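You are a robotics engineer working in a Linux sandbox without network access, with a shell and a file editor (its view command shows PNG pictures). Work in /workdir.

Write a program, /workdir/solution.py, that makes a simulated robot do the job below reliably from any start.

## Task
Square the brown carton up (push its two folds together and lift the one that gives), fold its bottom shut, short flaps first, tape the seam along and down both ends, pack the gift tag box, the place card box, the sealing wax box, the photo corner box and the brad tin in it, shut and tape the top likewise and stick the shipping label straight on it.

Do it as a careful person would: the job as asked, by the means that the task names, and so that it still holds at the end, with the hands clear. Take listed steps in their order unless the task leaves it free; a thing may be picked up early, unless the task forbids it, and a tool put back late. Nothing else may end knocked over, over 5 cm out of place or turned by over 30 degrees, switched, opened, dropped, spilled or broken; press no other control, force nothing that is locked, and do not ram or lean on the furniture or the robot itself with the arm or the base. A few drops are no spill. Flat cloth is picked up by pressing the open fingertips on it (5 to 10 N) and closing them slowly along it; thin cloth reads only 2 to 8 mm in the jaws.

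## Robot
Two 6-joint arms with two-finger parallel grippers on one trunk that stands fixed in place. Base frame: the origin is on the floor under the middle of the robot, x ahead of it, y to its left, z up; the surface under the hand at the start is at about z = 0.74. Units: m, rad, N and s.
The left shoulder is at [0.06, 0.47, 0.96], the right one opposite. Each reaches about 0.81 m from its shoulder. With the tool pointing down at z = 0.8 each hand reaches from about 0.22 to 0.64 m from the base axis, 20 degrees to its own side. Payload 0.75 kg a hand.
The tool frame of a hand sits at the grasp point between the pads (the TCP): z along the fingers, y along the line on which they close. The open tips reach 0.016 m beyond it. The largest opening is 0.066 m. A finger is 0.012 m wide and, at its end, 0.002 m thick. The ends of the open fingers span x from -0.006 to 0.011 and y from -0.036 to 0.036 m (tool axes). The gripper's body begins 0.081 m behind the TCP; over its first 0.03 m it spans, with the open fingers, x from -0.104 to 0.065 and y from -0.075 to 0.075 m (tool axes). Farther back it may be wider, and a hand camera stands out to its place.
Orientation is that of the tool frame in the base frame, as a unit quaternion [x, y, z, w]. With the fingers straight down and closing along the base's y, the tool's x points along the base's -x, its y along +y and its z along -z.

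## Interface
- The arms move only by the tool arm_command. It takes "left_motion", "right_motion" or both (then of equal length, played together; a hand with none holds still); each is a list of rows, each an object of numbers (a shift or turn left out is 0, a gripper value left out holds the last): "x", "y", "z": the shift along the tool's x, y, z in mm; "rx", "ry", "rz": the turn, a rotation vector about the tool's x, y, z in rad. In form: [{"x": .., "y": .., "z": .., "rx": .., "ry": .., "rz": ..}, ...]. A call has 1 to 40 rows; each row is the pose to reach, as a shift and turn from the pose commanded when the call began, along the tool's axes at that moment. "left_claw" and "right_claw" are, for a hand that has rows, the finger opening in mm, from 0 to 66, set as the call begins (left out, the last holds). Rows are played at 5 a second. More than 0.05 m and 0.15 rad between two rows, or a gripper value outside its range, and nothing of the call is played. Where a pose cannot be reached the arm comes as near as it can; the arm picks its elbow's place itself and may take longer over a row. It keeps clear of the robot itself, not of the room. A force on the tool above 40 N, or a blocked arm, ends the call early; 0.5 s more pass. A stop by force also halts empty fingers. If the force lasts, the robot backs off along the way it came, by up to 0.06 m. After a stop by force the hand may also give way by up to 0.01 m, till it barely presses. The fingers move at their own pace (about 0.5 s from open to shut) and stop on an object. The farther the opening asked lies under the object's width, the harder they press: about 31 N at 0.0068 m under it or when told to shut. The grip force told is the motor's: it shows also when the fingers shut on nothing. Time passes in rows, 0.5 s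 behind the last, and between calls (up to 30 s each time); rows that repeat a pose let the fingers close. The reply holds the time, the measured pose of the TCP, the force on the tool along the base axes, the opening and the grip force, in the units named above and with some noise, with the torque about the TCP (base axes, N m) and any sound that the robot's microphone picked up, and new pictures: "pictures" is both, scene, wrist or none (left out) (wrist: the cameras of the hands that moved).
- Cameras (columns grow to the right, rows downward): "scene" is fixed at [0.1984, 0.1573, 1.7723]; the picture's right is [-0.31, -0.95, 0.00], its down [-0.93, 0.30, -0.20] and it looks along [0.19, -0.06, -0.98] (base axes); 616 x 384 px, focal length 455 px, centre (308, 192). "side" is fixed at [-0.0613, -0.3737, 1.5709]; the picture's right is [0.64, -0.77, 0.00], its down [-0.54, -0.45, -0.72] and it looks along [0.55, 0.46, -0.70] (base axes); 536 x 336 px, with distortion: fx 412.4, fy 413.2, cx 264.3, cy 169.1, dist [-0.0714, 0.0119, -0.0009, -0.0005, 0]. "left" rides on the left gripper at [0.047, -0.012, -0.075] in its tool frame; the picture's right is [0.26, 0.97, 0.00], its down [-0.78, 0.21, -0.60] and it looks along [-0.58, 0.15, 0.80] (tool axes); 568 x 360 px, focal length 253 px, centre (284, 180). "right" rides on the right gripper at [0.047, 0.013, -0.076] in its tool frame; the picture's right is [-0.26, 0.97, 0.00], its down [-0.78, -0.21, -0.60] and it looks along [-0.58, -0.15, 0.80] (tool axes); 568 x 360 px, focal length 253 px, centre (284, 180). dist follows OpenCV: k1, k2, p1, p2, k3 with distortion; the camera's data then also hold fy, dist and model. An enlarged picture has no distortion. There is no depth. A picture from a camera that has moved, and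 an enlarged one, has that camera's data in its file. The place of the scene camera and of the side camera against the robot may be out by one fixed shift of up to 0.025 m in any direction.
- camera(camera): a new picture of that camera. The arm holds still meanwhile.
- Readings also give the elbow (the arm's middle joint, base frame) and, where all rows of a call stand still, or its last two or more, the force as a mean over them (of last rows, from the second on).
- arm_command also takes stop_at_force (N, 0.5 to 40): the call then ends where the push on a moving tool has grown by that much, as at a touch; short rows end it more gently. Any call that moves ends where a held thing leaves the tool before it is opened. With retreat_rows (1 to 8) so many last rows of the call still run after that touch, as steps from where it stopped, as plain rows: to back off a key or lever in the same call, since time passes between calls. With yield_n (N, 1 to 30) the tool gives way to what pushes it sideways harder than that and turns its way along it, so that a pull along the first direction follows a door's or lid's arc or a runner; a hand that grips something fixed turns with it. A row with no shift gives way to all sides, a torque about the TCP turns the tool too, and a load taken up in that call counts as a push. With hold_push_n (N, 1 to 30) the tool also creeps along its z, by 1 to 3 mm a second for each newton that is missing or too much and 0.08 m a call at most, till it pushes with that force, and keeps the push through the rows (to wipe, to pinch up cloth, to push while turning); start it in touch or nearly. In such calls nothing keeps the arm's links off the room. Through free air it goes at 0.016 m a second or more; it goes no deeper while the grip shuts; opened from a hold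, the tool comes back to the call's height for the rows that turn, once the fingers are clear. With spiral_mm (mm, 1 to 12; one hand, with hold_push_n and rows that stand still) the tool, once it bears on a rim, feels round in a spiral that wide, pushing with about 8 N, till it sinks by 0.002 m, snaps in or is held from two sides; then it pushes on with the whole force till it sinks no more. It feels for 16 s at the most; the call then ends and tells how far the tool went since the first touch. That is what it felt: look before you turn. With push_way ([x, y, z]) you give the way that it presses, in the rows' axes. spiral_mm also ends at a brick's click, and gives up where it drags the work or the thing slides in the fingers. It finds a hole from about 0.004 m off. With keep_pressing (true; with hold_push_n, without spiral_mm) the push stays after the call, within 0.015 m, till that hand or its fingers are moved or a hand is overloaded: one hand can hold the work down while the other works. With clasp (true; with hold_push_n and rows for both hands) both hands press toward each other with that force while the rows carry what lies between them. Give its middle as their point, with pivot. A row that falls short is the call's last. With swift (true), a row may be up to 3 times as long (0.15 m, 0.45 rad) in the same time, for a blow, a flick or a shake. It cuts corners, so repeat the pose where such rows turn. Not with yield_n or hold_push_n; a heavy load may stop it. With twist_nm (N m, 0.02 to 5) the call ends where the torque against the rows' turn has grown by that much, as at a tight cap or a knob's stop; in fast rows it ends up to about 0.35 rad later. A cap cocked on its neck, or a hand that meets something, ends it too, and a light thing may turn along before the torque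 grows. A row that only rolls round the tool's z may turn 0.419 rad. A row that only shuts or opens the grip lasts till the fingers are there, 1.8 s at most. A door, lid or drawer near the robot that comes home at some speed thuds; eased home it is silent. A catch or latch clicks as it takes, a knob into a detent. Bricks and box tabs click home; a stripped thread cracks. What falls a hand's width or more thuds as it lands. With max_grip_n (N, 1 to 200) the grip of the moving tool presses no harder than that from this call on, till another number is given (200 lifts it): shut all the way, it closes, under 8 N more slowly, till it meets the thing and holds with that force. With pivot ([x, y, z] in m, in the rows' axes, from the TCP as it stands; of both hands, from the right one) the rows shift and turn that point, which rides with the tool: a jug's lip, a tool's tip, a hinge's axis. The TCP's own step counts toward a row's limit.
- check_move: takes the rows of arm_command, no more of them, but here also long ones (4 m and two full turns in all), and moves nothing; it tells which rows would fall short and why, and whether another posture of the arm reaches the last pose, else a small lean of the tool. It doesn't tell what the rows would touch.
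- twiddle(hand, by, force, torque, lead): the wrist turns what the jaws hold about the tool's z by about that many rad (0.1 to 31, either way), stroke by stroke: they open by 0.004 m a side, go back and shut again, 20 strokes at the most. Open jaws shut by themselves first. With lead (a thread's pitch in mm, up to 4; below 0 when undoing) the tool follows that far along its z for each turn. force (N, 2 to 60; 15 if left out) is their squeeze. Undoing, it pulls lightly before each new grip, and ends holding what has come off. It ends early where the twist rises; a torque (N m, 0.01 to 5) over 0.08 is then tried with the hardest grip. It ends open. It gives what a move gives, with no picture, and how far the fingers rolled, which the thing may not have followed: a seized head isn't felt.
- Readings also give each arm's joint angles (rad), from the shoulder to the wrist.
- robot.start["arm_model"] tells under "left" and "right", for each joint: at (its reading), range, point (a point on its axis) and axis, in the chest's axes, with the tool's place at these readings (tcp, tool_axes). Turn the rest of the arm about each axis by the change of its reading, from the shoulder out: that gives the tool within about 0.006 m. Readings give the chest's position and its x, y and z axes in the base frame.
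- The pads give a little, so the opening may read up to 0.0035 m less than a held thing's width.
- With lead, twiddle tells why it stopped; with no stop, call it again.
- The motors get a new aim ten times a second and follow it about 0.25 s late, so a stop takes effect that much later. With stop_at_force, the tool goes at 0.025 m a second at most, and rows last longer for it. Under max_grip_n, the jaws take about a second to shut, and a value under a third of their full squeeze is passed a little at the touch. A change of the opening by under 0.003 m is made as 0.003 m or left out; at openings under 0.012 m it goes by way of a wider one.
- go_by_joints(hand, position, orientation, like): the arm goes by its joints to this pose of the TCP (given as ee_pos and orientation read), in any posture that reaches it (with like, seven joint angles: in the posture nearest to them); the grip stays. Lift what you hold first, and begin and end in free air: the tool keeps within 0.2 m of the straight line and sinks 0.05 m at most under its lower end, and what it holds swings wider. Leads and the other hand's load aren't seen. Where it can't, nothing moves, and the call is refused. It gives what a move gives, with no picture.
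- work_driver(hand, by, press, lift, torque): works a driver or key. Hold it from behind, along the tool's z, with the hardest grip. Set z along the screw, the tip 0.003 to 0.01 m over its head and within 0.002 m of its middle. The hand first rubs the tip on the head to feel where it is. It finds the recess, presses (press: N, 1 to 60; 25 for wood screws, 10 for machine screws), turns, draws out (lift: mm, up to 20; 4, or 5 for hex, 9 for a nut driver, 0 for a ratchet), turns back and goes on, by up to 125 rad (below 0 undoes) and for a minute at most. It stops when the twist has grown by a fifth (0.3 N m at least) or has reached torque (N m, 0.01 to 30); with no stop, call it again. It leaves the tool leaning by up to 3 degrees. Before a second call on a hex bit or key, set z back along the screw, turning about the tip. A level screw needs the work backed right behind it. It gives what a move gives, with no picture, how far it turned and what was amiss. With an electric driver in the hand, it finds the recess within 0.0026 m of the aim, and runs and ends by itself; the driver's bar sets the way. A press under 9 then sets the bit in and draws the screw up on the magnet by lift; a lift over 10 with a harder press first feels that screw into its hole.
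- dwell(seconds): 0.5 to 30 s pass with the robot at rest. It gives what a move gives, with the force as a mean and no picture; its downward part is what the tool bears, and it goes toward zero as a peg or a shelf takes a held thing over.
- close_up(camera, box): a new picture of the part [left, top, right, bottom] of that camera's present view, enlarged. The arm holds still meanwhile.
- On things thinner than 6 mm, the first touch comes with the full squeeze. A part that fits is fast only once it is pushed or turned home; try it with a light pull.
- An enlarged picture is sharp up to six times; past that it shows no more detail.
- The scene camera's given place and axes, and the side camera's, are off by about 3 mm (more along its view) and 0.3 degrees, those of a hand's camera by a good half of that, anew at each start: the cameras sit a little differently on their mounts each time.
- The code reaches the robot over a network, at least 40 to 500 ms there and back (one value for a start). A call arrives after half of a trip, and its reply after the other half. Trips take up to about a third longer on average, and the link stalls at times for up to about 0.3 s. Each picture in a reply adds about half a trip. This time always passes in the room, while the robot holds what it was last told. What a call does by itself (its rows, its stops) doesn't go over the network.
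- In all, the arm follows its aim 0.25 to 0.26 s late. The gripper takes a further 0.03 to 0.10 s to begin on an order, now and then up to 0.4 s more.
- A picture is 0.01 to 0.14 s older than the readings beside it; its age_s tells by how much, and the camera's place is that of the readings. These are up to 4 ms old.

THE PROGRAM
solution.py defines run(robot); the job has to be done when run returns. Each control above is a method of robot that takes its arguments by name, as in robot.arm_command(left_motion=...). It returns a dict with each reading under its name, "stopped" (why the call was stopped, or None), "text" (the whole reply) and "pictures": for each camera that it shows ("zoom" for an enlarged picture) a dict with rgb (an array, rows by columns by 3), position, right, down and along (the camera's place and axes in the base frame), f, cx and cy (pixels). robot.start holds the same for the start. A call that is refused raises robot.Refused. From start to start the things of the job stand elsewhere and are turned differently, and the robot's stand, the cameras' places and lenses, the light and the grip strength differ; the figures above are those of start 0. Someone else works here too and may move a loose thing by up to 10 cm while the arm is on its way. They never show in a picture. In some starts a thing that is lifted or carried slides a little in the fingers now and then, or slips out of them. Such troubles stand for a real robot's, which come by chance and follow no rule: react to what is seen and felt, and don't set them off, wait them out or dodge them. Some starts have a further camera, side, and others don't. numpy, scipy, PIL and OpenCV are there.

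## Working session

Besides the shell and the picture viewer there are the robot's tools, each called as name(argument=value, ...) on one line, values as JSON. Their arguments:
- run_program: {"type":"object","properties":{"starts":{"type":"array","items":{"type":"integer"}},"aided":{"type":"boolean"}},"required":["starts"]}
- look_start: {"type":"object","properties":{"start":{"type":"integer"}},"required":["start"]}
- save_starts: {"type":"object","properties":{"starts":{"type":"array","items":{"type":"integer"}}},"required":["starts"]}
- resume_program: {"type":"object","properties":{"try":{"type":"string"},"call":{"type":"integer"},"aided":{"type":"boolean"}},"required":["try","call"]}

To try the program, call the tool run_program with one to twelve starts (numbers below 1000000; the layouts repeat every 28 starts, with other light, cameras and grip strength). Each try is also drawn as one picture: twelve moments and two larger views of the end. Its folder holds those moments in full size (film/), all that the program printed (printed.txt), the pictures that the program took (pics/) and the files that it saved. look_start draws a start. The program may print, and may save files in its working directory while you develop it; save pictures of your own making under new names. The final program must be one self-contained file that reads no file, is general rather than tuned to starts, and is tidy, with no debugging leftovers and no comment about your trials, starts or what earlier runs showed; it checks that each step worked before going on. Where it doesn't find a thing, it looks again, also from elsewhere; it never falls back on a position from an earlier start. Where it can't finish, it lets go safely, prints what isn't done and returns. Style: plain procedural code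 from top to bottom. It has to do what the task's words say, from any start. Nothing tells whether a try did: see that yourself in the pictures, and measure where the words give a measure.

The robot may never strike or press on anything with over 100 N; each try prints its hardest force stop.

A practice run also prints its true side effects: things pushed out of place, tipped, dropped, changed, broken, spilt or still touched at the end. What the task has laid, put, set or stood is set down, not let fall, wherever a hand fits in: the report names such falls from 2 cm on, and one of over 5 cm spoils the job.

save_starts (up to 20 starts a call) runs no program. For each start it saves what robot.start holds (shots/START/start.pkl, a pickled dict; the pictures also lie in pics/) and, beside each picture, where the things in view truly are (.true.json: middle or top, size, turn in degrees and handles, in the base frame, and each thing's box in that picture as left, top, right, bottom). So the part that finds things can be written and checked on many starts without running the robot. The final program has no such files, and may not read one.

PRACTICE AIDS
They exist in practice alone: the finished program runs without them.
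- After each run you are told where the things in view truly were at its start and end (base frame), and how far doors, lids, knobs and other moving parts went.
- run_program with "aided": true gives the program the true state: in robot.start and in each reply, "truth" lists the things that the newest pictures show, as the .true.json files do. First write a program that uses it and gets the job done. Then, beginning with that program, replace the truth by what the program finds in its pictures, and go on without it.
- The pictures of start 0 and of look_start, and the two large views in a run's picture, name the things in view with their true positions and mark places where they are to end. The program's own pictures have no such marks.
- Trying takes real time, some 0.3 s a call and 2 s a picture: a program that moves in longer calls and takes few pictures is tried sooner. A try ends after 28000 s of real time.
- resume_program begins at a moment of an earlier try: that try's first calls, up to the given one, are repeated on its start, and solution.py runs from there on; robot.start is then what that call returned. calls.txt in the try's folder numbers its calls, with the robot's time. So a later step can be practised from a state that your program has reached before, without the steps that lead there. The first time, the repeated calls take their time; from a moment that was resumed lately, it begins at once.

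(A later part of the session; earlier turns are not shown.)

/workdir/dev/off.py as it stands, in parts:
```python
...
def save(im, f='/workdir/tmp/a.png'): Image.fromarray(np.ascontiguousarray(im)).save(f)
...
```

```bash
cd /workdir && python3 - <<'E'
from PIL import Image
import numpy as np, glob
fs=['000_right','000_left','000_scene','007_left','010_left','032_right','034_right','038_right','043_right']
ims=[Image.open(f'runs/157_start109/pics/{f}.png').convert('RGB') for f in fs]
for f,i in zip(fs,ims): print(f,np.asarray(i).reshape(-1,3).mean(0), (np.asarray(i).min(2)>250).mean())
W,H=400,255
o=Image.new('RGB',(W*3,H*3))
for k,i in enumerate(ims): o.paste(i.resize((W,H)),(k%3*W,k//3*H))
o.save('tmp/a.png')
E
cat runs/157_start109/pics/032_right.json; cat runs/157_start109/pics/000_right.json
```

```text
000_right [230.06998239 222.5539466  202.32257433] 0.44856220657276996
000_left [135.46778169 107.99457649  80.69908549] 0.012695618153364632
000_scene [130.52071919  98.53588339  73.18735626] 0.0001225987554112554
007_left [134.72804186 113.34270833  89.13885955] 0.028511345852895147
010_left [124.58991588 109.71196694  82.70504695] 0.007922535211267605
032_right [216.10033744 208.35247457 194.12677034] 0.430531103286385
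034_right [226.75716451 218.42410994 207.50352113] 0.540752151799687
038_right [220.04796068 202.12828149 178.53769073] 0.24827366979655713
043_right [236.13446792 230.58100059 223.07792938] 0.6434663536776213
{"position": [0.3555, -0.2824, 1.0561], "right": [-0.743, 0.6688, 0.0243], "down": [0.584, 0.6302, 0.5117], "along": [0.3268, 0.3944, -0.8589], "f": 252.8, "cx": 284.0, "cy": 180.0, "age_s": 0.028}{"position": [0.2754, -0.1341, 1.0871], "right": [0.2548, 0.9669, -0.0104], "down": [0.7792, -0.199, 0.5943], "along": [0.5726, -0.1595, -0.8041], "f": 252.8, "cx": 284.0, "cy": 180.0, "age_s": 0.031}
```

View /workdir/tmp/a.png

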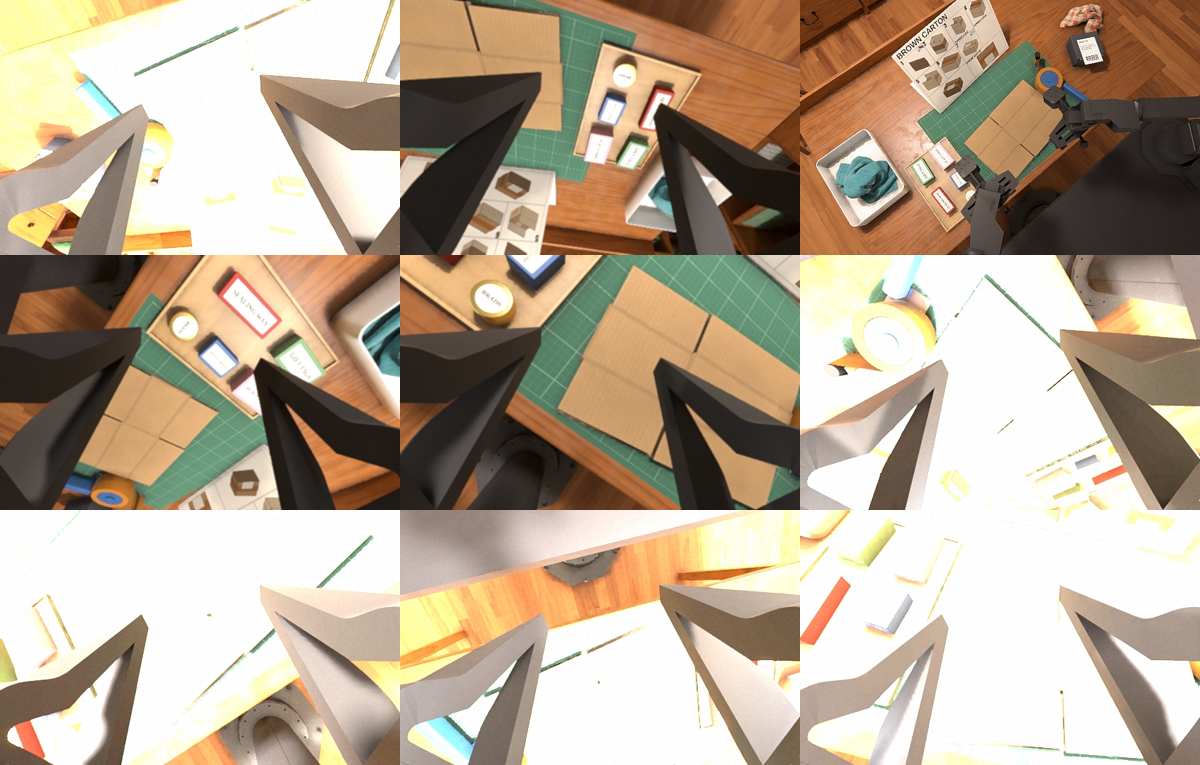

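```bash
cd /workdir && python3 - <<'E'
from PIL import Image
import numpy as np, glob, re
seen={}
for d in glob.glob('runs/*_start*/pics')+glob.glob('shots/*/pics'):
    m=re.search(r'start(\d+)|shots/(\d+)',d); n=int(m.group(1) or m.group(2))
    if n in seen: continue
    try:
        seen[n]=[(lambda a:(int(a.mean()),round(float((a.min(2)>250).mean()),2)))(np.asarray(Image.open(f'{d}/000_{c}.png').convert('RGB'))) for c in ('left','right','scene')]
    except Exception as e: pass
print(len(seen))
a=np.array([[v[k][0] for k in range(3)] for v in seen.values()])
print(np.percentile(a,[0,5,25,50,75,95,100],axis=0))
for n in sorted(seen):
    if max(v[1] for v in seen[n])>0.06 or min(v[0] for v in seen[n])<65: print(n,n%28,seen[n])
print(sorted(n for n in seen if n%28==109%28), [seen[n] for n in seen if n%28==109%28])
E
```

```text
78
[[ 81.    68.    78.  ]
 [ 91.25  86.7   91.  ]
 [100.25  95.    99.25]
 [107.5  101.5  107.  ]
 [115.   110.75 112.  ]
 [127.45 118.3  118.35]
 [137.   218.   133.  ]]
0 0 [(110, 0.05), (107, 0.07), (92, 0.0)]
13 13 [(111, 0.0), (98, 0.0), (129, 0.07)]
109 25 [(108, 0.01), (218, 0.45), (100, 0.0)]
[25, 81, 109] [[(96, 0.0), (68, 0.0), (92, 0.0)], [(108, 0.01), (218, 0.45), (100, 0.0)], [(115, 0.02), (112, 0.0), (112, 0.01)]]
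```

```bash
cd /workdir && cat mk && cat dev/dbg.py && ./lg 157_start111 "fold_shut2" 200 | head -50
```

```text
#!/bin/bash
# ./mk final | ./mk [until: stage name or number of steps]   (dev build; resume finds its mark by the clock)
cd /workdir
if [ "$1" = final ]; then cat src/p*.py > solution.py
else cat src/p*.py dev/dbg.py > solution.py; [ -f tmp/extra.py ] && cat tmp/extra.py >> solution.py; echo "UNTIL = '$1'" >> solution.py; fi
python3 -m py_compile solution.py && python3 -m pyflakes solution.py 2>/dev/null | grep -v "imported but unused\|redefinition" | head; true
cat src/p*.py | grep -oE "^(def [a-z_]+|[A-Z_]+ =)" | sort | uniq -d | sed 's/^/DUPLICATE /'


# ================================================================== development overlay
import pickle, os, glob, time, traceback, json
from PIL import Image
np.set_printoptions(precision=3, suppress=True, linewidth=220, legacy='1.25')
DEV = dict(calls=0, truth={}, pics=[], shows=[], t0=time.time(), stage='')
_call, _take, _fit_carton, _find, _play, _hop = call, take, fit_carton, find, play, hop
def clock(): return STATE['readings'].get('clock', 0)
def log(*a):
    with open('log.txt', 'a') as f: print('%4.0f' % clock(), *a, file=f)
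    if str(a[0]) in ('FAILED', 'DONE'): print(*a)
def call(control, **k):
    DEV['calls'] += 1
    try: r = _call(control, **k)
    except STATE['robot'].Refused as e:
        DEV['calls'] -= 1; log('REFUSED', control, k.get('hand'), str(e)[:150], np.round(joints(k.get('hand', 'right')), 2), np.round(k.get('like', []), 2)); raise
    for t in r.get('truth') or []: DEV['truth'][t['name']] = dict(t, when=DEV['calls'])
    if r.get('stopped'): log('STOP', control, r['stopped'][:75], *[f"{h[0]} {np.round(apply(actual(h), FINGERTIP) * 1000).astype(int)} F{np.round(r[h + '_wrist_force']).astype(int)}" for h in SIDE])
    elif 'short by' in r.get('text', ''): log('SHORT', [s for s in r['text'].split('\n') if 'short by' in s][0][:110])
    for s in r.get('text', '').split('\n'):
        if s.startswith('heard'): log(s[:70])
    return r
def take(name, box=None):
    p = _take(name, box); p['n'] = len(DEV['pics']); DEV['last'] = p
    DEV['pics'].append(dict({k: v for k, v in p.items() if k != 'rgb'}, jpg=cv2.imencode('.webp', p['rgb'], [cv2.IMWRITE_WEBP_QUALITY, 98])[1], stage=DEV['stage'], clock=clock(), tools={h: actual(h) for h in SIDE}, spots=dict(SPOT)))
    return p
def show(p, parts, text):
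    im = p['rgb'].copy()
    if parts:
        L = paint(p, parts); im[cv2.dilate(L, np.ones((2, 2), np.uint8)) != cv2.erode(L, np.ones((2, 2), np.uint8))] = (255, 0, 255)
    cv2.putText(im, f"{p.get('n')} t{clock():.0f} {text}", (4, 22), 0, 0.7, (255, 255, 0), 2)
    DEV['shows'].append(1); Image.fromarray(im).save('show_%03d.jpg' % len(DEV['shows']), quality=88)
def fresh(name):
    t = DEV['truth'].get(name); return t if t and t['when'] >= DEV['calls'] - 1 else None
def flaps():
    return {n.split()[2][0] + n.split()[3][0]: round(t['now']) for n, t in DEV['truth'].items() if n.endswith(('flap', 'left wall')) and fresh(n) and abs(t.get('now', 0)) > 3}
def fit_carton(pictures, stance, guess, reach, swing):
    x, m, tot = _fit_carton(pictures, stance, guess, reach, swing); t = fresh('brown carton')
    log('carton', pictures[0]['n'], stance, np.round(x[:2] * 1000).astype(int), np.round(x[2], 1), np.round(x[3:]).astype(int), 'm%.2f' % m, 'd', np.round((x - guess)[:2] * 1000).astype(int), flaps() or '')
    show(pictures[0], carton_parts(stance, x), stance); return x, m, tot
def find(name, picture, guess, reach=0.0, swing=0):
    s, m = _find(name, picture, guess, reach, swing)
    if reach < 0.1 or m < 0.45 or DEV['stage'] != 'look_round' or name in ITEMS:
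        if DEV['stage'] != 'look_round' or m < 0.45 or name in ('tape gun', 'label', 'tray'):
            log(name, picture['camera'], picture['n'], np.round(s[:2] * 1000).astype(int), np.round(s[2], 1), 'm%.2f' % m)
            show(picture, [(k, apply(placed(s), q)) for k, q in shape_of(name)[0]], name)
    return s, m
def play(paths, hold=0, **o):
    _play(paths, hold, **o)
    with open('moves.txt', 'a') as f:
        for h in paths: print('%6.1f' % clock(), DEV['calls'], h[0], np.round(apply(aim(h), FINGERTIP) * 1000).astype(int), 'err', np.round((apply(actual(h), FINGERTIP) - apply(aim(h), FINGERTIP)) * 1000, 1), 'push', np.round(ARM[h]['push'][1], 0), 'F', np.round(STATE['readings'][h + '_wrist_force']), 'w%.1f' % (width(h) * 1000), file=f)
def true_gun():
    t = DEV['truth'].get('blue tape gun')
    if not t or t['when'] < DEV['calls'] - 3: return None
    T = inverse(actual('right')); c, h = [apply(T, p) for p in (t['centre'], t['handles'][0])]
    f = lambda x: np.r_[apply(gripped(x), [0.1405, 0.0505, 0]) - c, apply(gripped(x), [0.235, 0.033, 0]) - h]
    from scipy.optimize import least_squares
    return least_squares(f, np.zeros(4)).x
_see_grip, _contrast = see_grip, contrast
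def grip_log(tag):
    x = true_gun(); T = actual('right'); c = SPOT['carton']; F = inverse(pose(on_top(c, 0, 0, 0), rot(Z, c[2] * DEG)))
    log(tag, 'F%.0f' % STATE['readings']['right_grip_force'], 'seat', np.round(GUN['seat'], 1), 'w%.1f' % (width('right') * 1000), 'roller', np.round(apply(F, (T @ gripped(GUN['seat']))[:3, 3]) * 1000).astype(int), *([] if x is None else ['true', np.round(x, 1), np.round(apply(F, (T @ gripped(x))[:3, 3]) * 1000).astype(int)]))
    return x
def see_grip():
    r = _see_grip(); x = grip_log('grip %d' % (len(DEV['pics']) - 2)); p = DEV['last']; show(p, gun_parts(p, actual('right') @ gripped(GUN['seat'])), 'gun')
    if x is not None: DEV['pics'][-2].update(truth=x, width=width('right'))
    return r
_fit_gun = fit_gun
def fit_gun(pictures, rest, guess, reach):
    r = _fit_gun(pictures, rest, guess, reach); log('fit_gun', [p['n'] for p in pictures], rest, int(r[0]), np.round(r[1] * [1000, 1000, 1]).astype(int)); return r
_nudge = nudge
def nudge(hand, start, move, name): log('NUDGE', name, np.round(start * 1000).astype(int), np.round(move * 1000).astype(int)); _nudge(hand, start, move, name)
_plan_gun_move, _plan_raising = plan_gun_move, plan_raising
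def plan_gun_move(t): r = _plan_gun_move(t); log('SLIDE', GUN['rest'], 'tip' * t, np.round(r[1], 2), np.round(SPOT['tape gun'] * [1000, 1000, 1]).astype(int), np.round(r[2] * [1000, 1000, 1]).astype(int)); return r
def plan_raising(spot, grip):
    r = _plan_raising(spot, grip)
    if apart(spot, GUN['place']) > 0.06 or r[1] < 0: log('SLIDE raising %.2f' % r[1], np.round(spot * [1000, 1000, 1]).astype(int))
    return r
def watch():
    if DEV['truth']: show(look_at(apply(actual('right') @ gripped(GUN['seat']), GUN_BODY), 0.02), None, 'watch')
    grip_log('watch')
def contrast(p, places):
    c = _contrast(p, places); v = (np.linalg.norm(c, axis=1) > 0.045) & (c[:, 2] > -0.33) if p['camera'] == 'scene' else c[:, 1] < -0.13; log('taped', p['camera'], p['n'], v.mean(1))
    show(p, [(1, np.array([on_top(SPOT['carton'], a, c, u) for a, u in (places[0], places[-1]) for c in (-0.024, 0.024)]))], 'tape %s' % v.mean(1)); return c
def peek(points, text='', margin=0.03): show(look_at(np.atleast_2d(points), margin), None, text)
_settle = settle
def settle(*h):
    _settle(*h)
    if DEV['stage'] == 'stick_label' and len(ARM['right']['held']):
        p = look_at(around(label_place(SPOT['carton']), 0.09, 0.93), 0); DEV['pics'][-1].update(hover=STATE['pinch'], label=fresh('shipping label')); show(p, None, 'hover'); log('hover', p['n'], STATE['pinch'])
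_fit = fit
def fit(name, pictures, guess, reach, swing):
    r = _fit(name, pictures, guess, reach, swing)
    if swing == 180:
        DEV.setdefault('fits', []).append('%s %d/%.2f' % (REST[name][-4:], r[2], r[1]))
        if REST[name] == 'on its end': log('fits', name[:5], [p['n'] for p in pictures], *DEV.pop('fits'))
    return r
_search_thing = search_thing
def search_thing(name):
    _search_thing(name); t = DEV['truth'].get(name); log('FOUND', name, REST[name], np.round(SPOT[name] * [1000, 1000, 1]).astype(int), *([np.round(np.array(t['centre']) * 1000).astype(int), t['yaw']] if t else []))
    show(DEV['last'], [(1, apply(placed(SPOT[name]), shape_of(name)[0][0][1]))], 'FOUND ' + REST[name])
KEEP = ['REST', 'STATE', 'ARM', 'BLOCKS', 'CAMERA', 'MOUNT', 'SPOT', 'PLACE'] + [n for n in ('GUN', 'PACKED') if n in globals()]
def mark(name):
    robot = STATE.pop('robot'); os.makedirs('marks', exist_ok=True)
    for c in CAMERA.values():
        if 'whole' in c: c['whole'].pop('shares', None)
    STATE['readings'].pop('pictures', None)
    pickle.dump(({k: globals()[k] for k in KEEP}, DEV['calls']), open(f'marks/{clock():07.1f}_{name}.pkl', 'wb')); STATE['robot'] = robot
    log('MARK', name, 'call', DEV['calls'], 'real %.0f' % (time.time() - DEV['t0']))
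def attempt(step):
    try: step()
    except Exception as why:
        log('FAILED', DEV['stage'], step.__name__, type(why).__name__, str(why)[:80], [f'{f.name}:{f.lineno}' for f in traceback.extract_tb(why.__traceback__)][1:]); return str(why)
def run(robot):
    begin(robot); first = 0; names = [s.__name__ for s, _ in STEPS]; names = [n + (str(names[:i].count(n) + 1) if n in names[:i] else '') for i, n in enumerate(names)]
    if robot.start.get('clock', 1) > 0:
        fs = [f for f in glob.glob('/workdir/runs/1*/marks/*.pkl') if abs(float(os.path.basename(f)[:7]) - robot.start['clock']) < 6 and f.split('/')[3] >= '113']
        f = min(fs, key=lambda f: sum(np.abs(np.subtract(pickle.load(open(f, 'rb'))[0]['STATE']['readings'][k], robot.start[k])).sum() * w for k, w in (('left_joint angles', 100), ('right_joint angles', 100), ('clock', 0.2))) + 0.05 * pickle.load(open(f, 'rb'))[1])
        saved, DEV['calls'] = pickle.load(open(f, 'rb')); RESUME = (0, os.path.basename(f)[8:-4])
        for k, v in saved.items(): globals()[k].update(v)
        STATE['robot'] = robot; GUN.setdefault('tries', 0); STATE.setdefault('doubts', []); STATE['readings'].update(robot.start); first = names.index(RESUME[1]) if RESUME[1] in names else int(saved['STATE'].get('next', 4)); log('resumed', f, robot.start.get('clock'))
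    try:
        if 'experiment' in globals(): return experiment()
        for (step, _), name in zip(STEPS[first:], names[first:]):
            DEV['stage'] = name
            if name == UNTIL or UNTIL.isdigit() and names.index(name) >= first + int(UNTIL): break
            if name != 'calibrate': mark(name)
            for _ in range(6):
                if not attempt(step): break
                for _ in range(3):
                    if not attempt(let_go): break
            else: return
            if step.__name__ == 'calibrate': log('offsets', *[np.round(ARM[h]['offset'] / DEG, 1) for h in SIDE], 'mat', STATE['mat'])
        else: DEV['stage'] = 'end'; STATE['next'] = len(STEPS)
        mark(DEV['stage'])
        log('DONE', STATE['doubts'])
    finally:
        pickle.dump(DEV['pics'], open('pics.pkl', 'wb'))
 924 MARK fold_shut2 call 552 real 620
 936 carton 126 upright [379  41] 100.2 [93  0  0 -4  2] m0.41 d [0 0] 
 956 carton 127 upright [388 -20] 135.0 [92 -2  1  1  0] m0.56 d [-3 -1] 
 965 carton 128 upright [391 -18] 134.5 [92  0  0  0  0] m0.54 d [2 2] 
 987 carton 129 upright [394 -26] 135.0 [92 -2 90  2 90] m0.71 d [ 4 -8] 
 994 carton 130 upright [396 -24] 135.5 [92  0 90  0 90] m0.71 d [1 1] 
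 999 STOP arm_command stopped in row 14 (right hand): the force on the tool passed its limit at 4 l [480  44 895] F[-2  3  0] r [353 -44 885] F[ 4  5 -1]
1001 FAILED fold_shut2 fold_shut Failed stopped in row 14 (right hand): the force on the tool passed its limit at 40 N ( ['fold_shut:1649', 'fold_long_flaps:1634', 'go:445', 'play:2600', 'play:403', '
1026 carton 131 upright [415  -2] 126.8 [90 -1 90 -8 90] m0.74 d [19 22] 
1030 carton 132 upright [416  -1] 126.8 [90  0 90  3 90] m0.75 d [1 1] 
1050 carton 133 upright [416  -3] 125.8 [90  0 90  4 90] m0.76 d [ 0 -2] 
1058 carton 134 upright [416  -2] 126.3 [90  0 90  3 90] m0.75 d [0 0] 
1063 STOP arm_command stopped in row 13 (right hand): the force on the tool passed its limit at 4 l [497  60 897] F[-6  2  0] r [367 -16 893] F[ 4  5 -1]
1065 FAILED fold_shut2 fold_shut Failed stopped in row 13 (right hand): the force on the tool passed its limit at 40 N ( ['fold_shut:1649', 'fold_long_flaps:1634', 'go:445', 'play:2600', 'play:403', '
1086 carton 135 upright [214 114] 121.5 [90  0 90  0 90] m0.03 d [-202  116] 
1086 carton 136 upright [215 115] 120.5 [90  0 90  0 90] m0.03 d [1 1] 
1091 carton 137 upright [188 116] 90.3 [90  0 90  0 90] m0.03 d [-228  118] 
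1091 carton 138 upright [190 129] 89.5 [90  0 90  0 90] m0.03 d [ 2 13] 
1091 FAILED fold_shut2 fold_shut Failed the carton is not to be seen ['fold_shut:1644', 'drag_to:1585', 'still_there:1228', 'see_carton:1194']
1105 carton 139 upright [215 113] 121.5 [90  0 90  0 90] m0.03 d [-201  115] 
1105 carton 140 upright [215 115] 119.5 [90  0 90  0 90] m0.03 d [0 2] 
1110 carton 141 upright [188 119] 89.3 [90  0 90  0 90] m0.03 d [-228  121] 
1110 carton 142 upright [189 128] 89.8 [90  0 90  0 90] m0.03 d [ 1 10] 
1110 FAILED fold_shut2 fold_shut Failed the carton is not to be seen ['fold_shut:1644', 'drag_to:1585', 'still_there:1228', 'see_carton:1194']
1123 carton 143 upright [215 113] 121.5 [90  0 90  0 90] m0.03 d [-201  115] 
1123 carton 144 upright [214 113] 121.3 [90  0 90  0 90] m0.03 d [-1  0] 
1128 carton 145 upright [181  84] 67.3 [90  0 90  0 90] m0.03 d [-235   86] 
1128 carton 146 upright [188 102] 67.8 [90  6 90  0 90] m0.03 d [ 7 19] 
1128 FAILED fold_shut2 fold_shut Failed the carton is not to be seen ['fold_shut:1644', 'drag_to:1585', 'still_there:1228', 'see_carton:1194']
1142 carton 147 upright [214 114] 121.3 [90  0 90  0 90] m0.03 d [-202  116] 
1142 carton 148 upright [214 114] 120.3 [91  0 90  0 90] m0.03 d [0 0] 
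1147 carton 149 upright [188 121] 89.8 [88  0 90  0 90] m0.03 d [-228  123] 
1147 carton 150 upright [190 131] 89.8 [87  0 90  0 90] m0.03 d [ 2 10] 
1147 FAILED fold_shut2 fold_shut Failed the carton is not to be seen ['fold_shut:1644', 'drag_to:1585', 'still_there:1228', 'see_carton:1194']
```

```bash
cd /workdir && cat src/p6*.py src/p9*.py
```

```text
# ------------------------------------------------------------------ folding the flaps

def on_top(spot, along, across, up):
    """A point given along and across the carton, and by its height over the shut flaps."""
    return at(spot, along, across, STANCES[STATE['stance']][1] + 0.0495 + up)


def drag_way(path):
    """The left hand pinches the near long flap, takes the carton along the path and leaves it."""
    way = [tip(on_top(spot, 0.02, -0.075, 0.045), tool(spot[2] + 180, 45)) for spot in path]
    return [shifted(way[0], 0.07 * Z)] + way + [shifted(way[-1], 0.07 * Z)]


def drag_to(goal):
    for _ in range(5):
        if apart(SPOT['carton'], goal) < 0.018:
            return
        way = drag_way(floor_path(goal))
        approach('left', way, 0.04)
        if not still_there():
            continue
        go(0.015, left=way[1])
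        settle('left')
        jaws(left=0)
        go(0.01, 0.05, left=way[2:-1])
        settle('left')
        jaws(left=0.03)
        go(0.02, left=way[-1])
        expect_carton(STATE['stance'], goal)
        park('left')
        see_carton()
    raise Failed('the carton could not be moved to where it is taped')


def crease_ways(spot, hand):
    """Ways for a hand to fold its short flap in with one finger, until both fingers stand astride the end wall."""
    arc = np.arange(0, 131, 10) * DEG
    inner = [(0.16, 0.11), (0.135, 0.04), *zip(0.11 - 0.042 * np.sin(arc) + 0.008 * np.cos(arc), 0.042 * np.cos(arc)),
             (0.075, -0.029), (0.075, 0.11)]
    return [[tip(on_top(spot, SIDE[hand] * (along + 0.033), 0.01 + 0.001 * tilt, up), tool(spot[2] - 90, tilt))
             for along, up in inner] for tilt in (10, 18, 25)]


def fold_short_flaps():
    """Fold both short flaps in and crease them against the end walls, so that they stay down."""
    ways = come_to_carton(lambda spot: {hand: choose(hand, crease_ways(spot, hand), 0.066, ('carton',)) for hand in SIDE}, 0.066)
    go(0.02, **{hand: way[1] for hand, way in ways.items()})
    go(0.009, **{hand: way[2:-1] for hand, way in ways.items()})
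    settle(*SIDE)
    jaws(left=0.016, right=0.016)
    jaws(left=0.011, right=0.011)
    jaws(left=0.066, right=0.066)
    go(0.02, **{hand: way[-1] for hand, way in ways.items()})
    expect_carton(STATE['stance'], SPOT['carton'], SPOT['carton'][4:] * [1, 0, 1, 0] + [0, 90, 0, 90])


def long_flap_ways(spot, hand, angles):
    """Ways for a fingertip to take a long flap, the left hand's the far one, through these angles."""
    side, arc = SIDE[hand], np.array(angles) * DEG
    outer = [(0.12, 0.1), (0.1, 0.058), *zip(0.075 - 0.058 * np.sin(arc) + 0.004 * np.cos(arc), 0.058 * np.cos(arc) + 0.004 * np.sin(arc))]
    return [[tip(on_top(spot, 0, side * across, up), tool(spot[2] + turn + 90 * side, 48)) for across, up in outer] for turn in (25, 35, 45)]


def fold_long_flaps():
    """Fold both long flaps down together. Tells whether they went all the way."""
    ways = come_to_carton(lambda spot: {hand: choose(hand, long_flap_ways(spot, hand, range(0, 96, 5)), 0, ('carton',), 0.05)
                                        for hand in SIDE}, 0)
    go(0.02, **{hand: way[1] for hand, way in ways.items()})
    go(0.01, **{hand: way[2:] for hand, way in ways.items()})
    short = max(gap(actual(hand), aim(hand))[0] for hand in SIDE)
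    go(0.02, **{hand: way[-3:5:-2] + way[:1] for hand, way in ways.items()})
    expect_carton(STATE['stance'], SPOT['carton'], [45, 90, 45, 90])
    park()
    return short < 0.014 and see_carton()[[4, 6]].min() > 28


def fold_shut():
    plan_taping()
    drag_to(PLACE['taping'])
    for _ in range(3):
        fold_short_flaps()
        park()
        see_carton()
        if fold_long_flaps():
            return
    raise Failed('the flaps do not go down')


# ------------------------------------------------------------------ the job

STEPS = [(calibrate, 'calibrating'), (look_round, 'finding the things'), (square_up, 'squaring the carton up'),
         (stand_on_top, 'standing it on its top'), (fold_shut, 'folding its bottom shut'), (lay_strip, 'taping its bottom from one end'),
         (turn_round, 'turning it round'), (lay_strip, 'taping its bottom from the other end'), (stand_upright, 'standing it upright'),
         (pack, 'packing it'), (fold_shut, 'folding its top shut'), (lay_strip, 'taping its top from one end'),
         (turn_round, 'turning it round'), (lay_strip, 'taping its top from the other end'), (stick_label, 'sticking the label on'),
         (tidy_gun, 'putting the tape gun back')]


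def let_go():
    """After a mishap: stop pressing, put down what the hands hold, and take them away."""
    for hand in SIDE:
        push(hand, np.zeros(3))
        halted(hand)
    for hand in 'right', 'left':
        if len(ARM[hand]['held']):
            rise(hand, by=0.06)
            if hand == 'left':
                put_thing_down()
            elif 'pinch' not in STATE:
                put_gun_back()
        elif gap(aim(hand), forward(hand, HOME))[0] > 0.05:
            if width(hand) > ARM[hand]['opening'] + 0.004:
                jaws(**{hand: min(width(hand) + 0.02, 0.066)})
            rise(hand, by=np.clip(1 - aim(hand)[2, 3], 0.02, 0.14))
        park(hand)


def attempt(step):
    """Do a step. Gives the reason if it fails."""
    try:
        step()
    except Exception as why:
        return str(why) or type(why).__name__


def run(robot):
    begin(robot)
    for number, (step, _) in enumerate(STEPS):
        for _ in range(6):
            trouble = attempt(step)
            if not trouble:
                break
            for _ in range(3):
                if not attempt(let_go):
                    break
        else:
            print(f'Stopped, as {trouble}. Not done: ' + ', '.join(name for _, name in STEPS[number:]) + '.')
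            break
    for doubt in STATE['doubts']:
        print(f'Perhaps not done: {doubt}.')
```

```bash
cd /workdir && cat tmp/v2.py | head -20; python3 tmp/v2.py "157_start111:126,128,130,131,134,135" 3 420; awk '$1>990 && $1<1090' runs/157_start111/moves.txt | cut -c1-150
```

```text
exec(open('/workdir/dev/off.py').read())
ims=[]
for a in sys.argv[1].split():
    r,ids=a.split(':'); P=pickle.load(open(f'/workdir/runs/{r}/pics.pkl','rb'))
    for i in ids.split(','):
        im=cv2.imdecode(P[int(i)]['jpg'],1); cv2.putText(im,f'{r[4:]}:{i}',(4,22),0,0.7,(255,255,0),2); ims.append(im)
save(tile(ims,int(sys.argv[2]),int(sys.argv[3])))
 994.1 590 l [479  59 940] err [ 0.5 -0.5 -1. ] push [0. 0. 0.] F [-10.   6.  -1.] w0.0
 994.1 590 r [ 310 -111  941] err [-0.4 -0.1 -2.6] push [0. 0. 0.] F [ 0. -1.  1.] w0.0
 995.9 592 l [465  45 899] err [ 0.4  0.1 -2.3] push [0. 0. 0.] F [ 3. -2.  4.] w0.0
 995.9 592 r [324 -97 899] err [-1.3 -0.3 -1.5] push [0. 0. 0.] F [-5. -6.  3.] w0.0
1002.9 596 r [352 -45 989] err [ 0.1  0.9 12.3] push [0. 0. 0.] F [-1.  0. -7.] w0.0
1007.4 598 l [480  45 989] err [ 1.5 -0.2 18.1] push [0. 0. 0.] F [ 0. -1. -7.] w0.0
1025.7 603 l [272 125 950] err [ 0.5 -1.3 -0.1] push [0. 0. 0.] F [ 2. -2.  2.] w66.1
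1025.7 603 r [ 553 -140  951] err [-0.3  0.8 -2.6] push [0. 0. 0.] F [-15. -10.  -3.] w65.7
1029.8 607 l [315 165 951] err [-0.2  1.6 -1.1] push [0. 0. 0.] F [  7. -10.   1.] w66.1
1029.8 607 r [ 553 -140  951] err [ 0.6 -1.  -6.2] push [0. 0. 0.] F [18. 10.  2.] w65.7
1031.8 609 l [330 145 881] err [ 0.1 -0.3  1.3] push [0. 0. 0.] F [ 1. -2.  5.] w66.1
1031.8 609 r [ 538 -120  881] err [-0.5  0.5 -2.9] push [0. 0. 0.] F [2. 2. 4.] w65.7
1035.7 610 l [366  96 812] err [ 5.3 -6.  13.1] push [0. 0. 0.] F [  8. -13.  12.] w66.1
1035.7 610 r [502 -72 812] err [0.6 1.6 2.5] push [0. 0. 0.] F [2. 4. 7.] w65.7
1036.6 611 r [502 -72 812] err [ 0.7  1.  -0. ] push [0. 0. 0.] F [3. 3. 8.] w65.9
1038.0 612 l [366  96 812] err [ 7.4 -7.1 15.1] push [0. 0. 0.] F [ 4. -5. 10.] w33.8
1038.0 612 r [502 -72 812] err [-10.1  11.5  -1.3] push [0. 0. 0.] F [ 4. 13. 11.] w36.4
1039.3 613 l [366  96 812] err [ 7.4 -7.1 15.1] push [0. 0. 0.] F [ 1. -3.  9.] w33.5
1039.3 613 r [502 -72 812] err [-9.9 11.7 -0.1] push [0. 0. 0.] F [-2.  9. 10.] w36.0
1041.6 614 l [366  96 812] err [ 4.1 -2.7 12.5] push [0. 0. 0.] F [-4.  5.  7.] w66.1
1041.6 614 r [502 -72 812] err [-9.9 12.8  0.1] push [0. 0. 0.] F [5. 5. 2.] w65.9
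1044.0 615 l [366  96 951] err [0.4 0.6 0.1] push [0. 0. 0.] F [ 0. -0. -7.] w66.1
1044.0 615 r [502 -72 951] err [ 1.1 -3.7 -3.7] push [0. 0. 0.] F [-0.  0. -7.] w65.9
1057.7 622 l [513  67 941] err [ 0.5  0.2 -0.4] push [0. 0. 0.] F [-6.  4.  0.] w0.0
1057.7 622 r [319 -73 941] err [ 0.9 -1.5 -2.8] push [0. 0. 0.] F [-1. -1.  2.] w0.0
1059.5 624 l [497  56 899] err [1.1 0.8 1.4] push [0. 0. 0.] F [ 19. -10.  -2.] w0.0
1059.5 624 r [335 -61 899] err [ 2.9 -1.1  0.8] push [0. 0. 0.] F [-6. -6.  3.] w0.0
1066.4 628 r [366 -17 989] err [ 1.1  1.4 10.3] push [0. 0. 0.] F [-1.  0. -7.] w0.0
1071.0 630 l [497  60 989] err [-0.   2.3  8.5] push [0. 0. 0.] F [  2.  -1. -11.] w0.0
1086.2 634 l [344 -30 955] err [-0.6  0.3 -1.7] push [0. 0. 0.] F [-6. 10. -1.] w40.0
```

View /workdir/tmp/a.png

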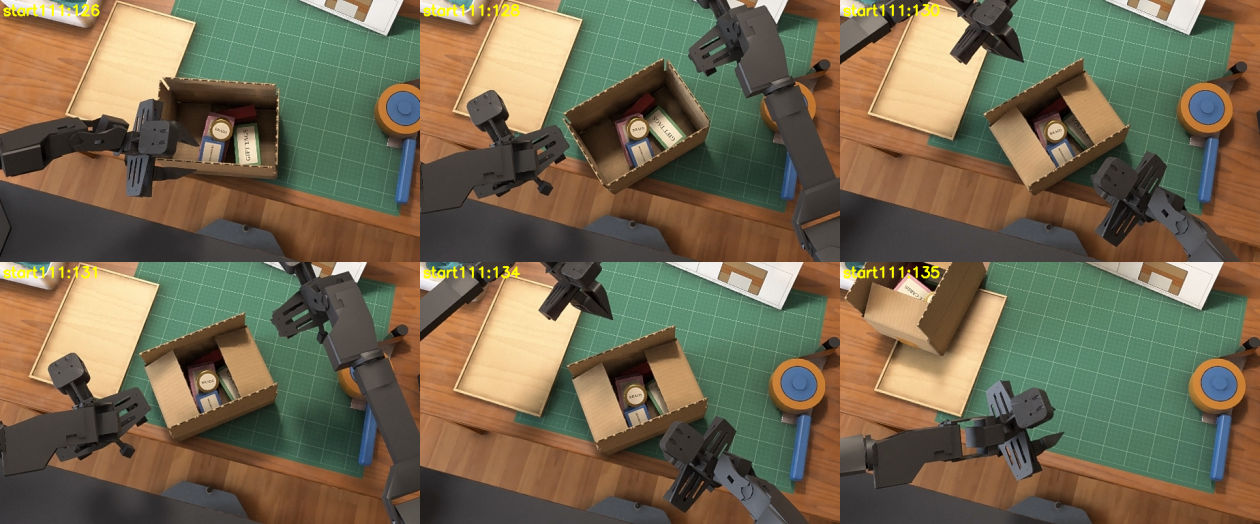

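```bash
cd /workdir && ./lg 157_start111 "MARK pack" 170 | head -60; python3 tmp/v2.py "157_start111:126,128,130,134" 2 630
```

```text
 744 MARK pack call 428 real 508
 744 gift tag box scene 98 [569 330] -5.8 m0.64
 744 gift tag box scene 99 [569 330] -5.2 m0.64
 752 carton 100 upright [425 -44] 90.0 [93  0  1  0  0] m0.79 d [1 1] 
 768 carton 101 upright [379  41] 100.0 [93 -1  0 -3  2] m0.81 d [3 2] 
 772 gift tag box left 102 [569 330] -4.2 m0.71
 782 carton 103 upright [380  41] 100.0 [93  0  0 -1  3] m0.82 d [1 0] 
 785 carton 104 upright [376  40] 100.5 [93 -4 -1 -2  2] m0.47 d [-4 -1] 
 802 sealing wax box scene 105 [435 336] 0.2 m0.53
 802 sealing wax box scene 106 [435 336] 0.8 m0.54
 806 sealing wax box left 107 [433 337] 0.8 m0.59
 814 carton 108 upright [378  41] 100.5 [93  0 -1 -4  2] m0.67 d [2 1] 
 817 carton 109 upright [377  40] 100.7 [93 -1 -1 -3  2] m0.47 d [-1  0] 
 831 place card box scene 110 [565 241] 0.8 m0.47
 831 place card box scene 111 [565 241] 1.2 m0.58
 836 place card box left 112 [564 242] 0.8 m0.57
 843 carton 113 upright [379  42] 100.0 [93  0 -1 -3  2] m0.56 d [2 1] 
 846 carton 114 upright [376  41] 100.5 [93 -2 -1 -2  2] m0.36 d [-2 -1] 
 861 photo corner box scene 115 [454 246] -5.5 m0.51
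 861 photo corner box scene 116 [455 245] -5.2 m0.57
 866 photo corner box left 117 [454 245] -5.2 m0.66
 875 carton 118 upright [379  41] 100.5 [93  0 -1 -2  2] m0.50 d [2 0] 
 878 carton 119 upright [378  41] 100.5 [93  0 -1 -2  2] m0.30 d [0 0] 
 892 brad tin scene 120 [378 247] 30.2 m0.72
 892 brad tin scene 121 [376 248] 30.2 m0.71
 897 brad tin left 122 [376 249] 29.8 m0.62
 907 carton 123 upright [379  41] 100.7 [93  0 -1 -3  1] m0.47 d [1 0] 
 910 carton 124 upright [378  41] 100.7 [93  0  0 -3  1] m0.41 d [-1  0] 
 924 carton 125 upright [379  41] 100.7 [93  0 -1 -3  1] m0.49 d [1 0] 
 924 MARK fold_shut2 call 552 real 620
 936 carton 126 upright [379  41] 100.2 [93  0  0 -4  2] m0.41 d [0 0] 
 956 carton 127 upright [388 -20] 135.0 [92 -2  1  1  0] m0.56 d [-3 -1] 
 965 carton 128 upright [391 -18] 134.5 [92  0  0  0  0] m0.54 d [2 2] 
 987 carton 129 upright [394 -26] 135.0 [92 -2 90  2 90] m0.71 d [ 4 -8] 
 994 carton 130 upright [396 -24] 135.5 [92  0 90  0 90] m0.71 d [1 1] 
 999 STOP arm_command stopped in row 14 (right hand): the force on the tool passed its limit at 4 l [480  44 895] F[-2  3  0] r [353 -44 885] F[ 4  5 -1]
1001 FAILED fold_shut2 fold_shut Failed stopped in row 14 (right hand): the force on the tool passed its limit at 40 N ( ['fold_shut:1649', 'fold_long_flaps:1634', 'go:44
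1026 carton 131 upright [415  -2] 126.8 [90 -1 90 -8 90] m0.74 d [19 22] 
1030 carton 132 upright [416  -1] 126.8 [90  0 90  3 90] m0.75 d [1 1] 
1050 carton 133 upright [416  -3] 125.8 [90  0 90  4 90] m0.76 d [ 0 -2] 
1058 carton 134 upright [416  -2] 126.3 [90  0 90  3 90] m0.75 d [0 0] 
1063 STOP arm_command stopped in row 13 (right hand): the force on the tool passed its limit at 4 l [497  60 897] F[-6  2  0] r [367 -16 893] F[ 4  5 -1]
1065 FAILED fold_shut2 fold_shut Failed stopped in row 13 (right hand): the force on the tool passed its limit at 40 N ( ['fold_shut:1649', 'fold_long_flaps:1634', 'go:44
1086 carton 135 upright [214 114] 121.5 [90  0 90  0 90] m0.03 d [-202  116] 
1086 carton 136 upright [215 115] 120.5 [90  0 90  0 90] m0.03 d [1 1] 
1091 carton 137 upright [188 116] 90.3 [90  0 90  0 90] m0.03 d [-228  118] 
1091 carton 138 upright [190 129] 89.5 [90  0 90  0 90] m0.03 d [ 2 13] 
1091 FAILED fold_shut2 fold_shut Failed the carton is not to be seen ['fold_shut:1644', 'drag_to:1585', 'still_there:1228', 'see_carton:1194']
1105 carton 139 upright [215 113] 121.5 [90  0 90  0 90] m0.03 d [-201  115] 
1105 carton 140 upright [215 115] 119.5 [90  0 90  0 90] m0.03 d [0 2] 
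1110 carton 141 upright [188 119] 89.3 [90  0 90  0 90] m0.03 d [-228  121] 
1110 carton 142 upright [189 128] 89.8 [90  0 90  0 90] m0.03 d [ 1 10] 
1110 FAILED fold_shut2 fold_shut Failed the carton is not to be seen ['fold_shut:1644', 'drag_to:1585', 'still_there:1228', 'see_carton:1194']
1123 carton 143 upright [215 113] 121.5 [90  0 90  0 90] m0.03 d [-201  115] 
1123 carton 144 upright [214 113] 121.3 [90  0 90  0 90] m0.03 d [-1  0] 
1128 carton 145 upright [181  84] 67.3 [90  0 90  0 90] m0.03 d [-235   86] 
1128 carton 146 upright [188 102] 67.8 [90  6 90  0 90] m0.03 d [ 7 19] 
1128 FAILED fold_shut2 fold_shut Failed the carton is not to be seen ['fold_shut:1644', 'drag_to:1585', 'still_there:1228', 'see_carton:1194']
1142 carton 147 upright [214 114] 121.3 [90  0 90  0 90] m0.03 d [-202  116] 
1142 carton 148 upright [214 114] 120.3 [91  0 90  0 90] m0.03 d [0 0] 
```

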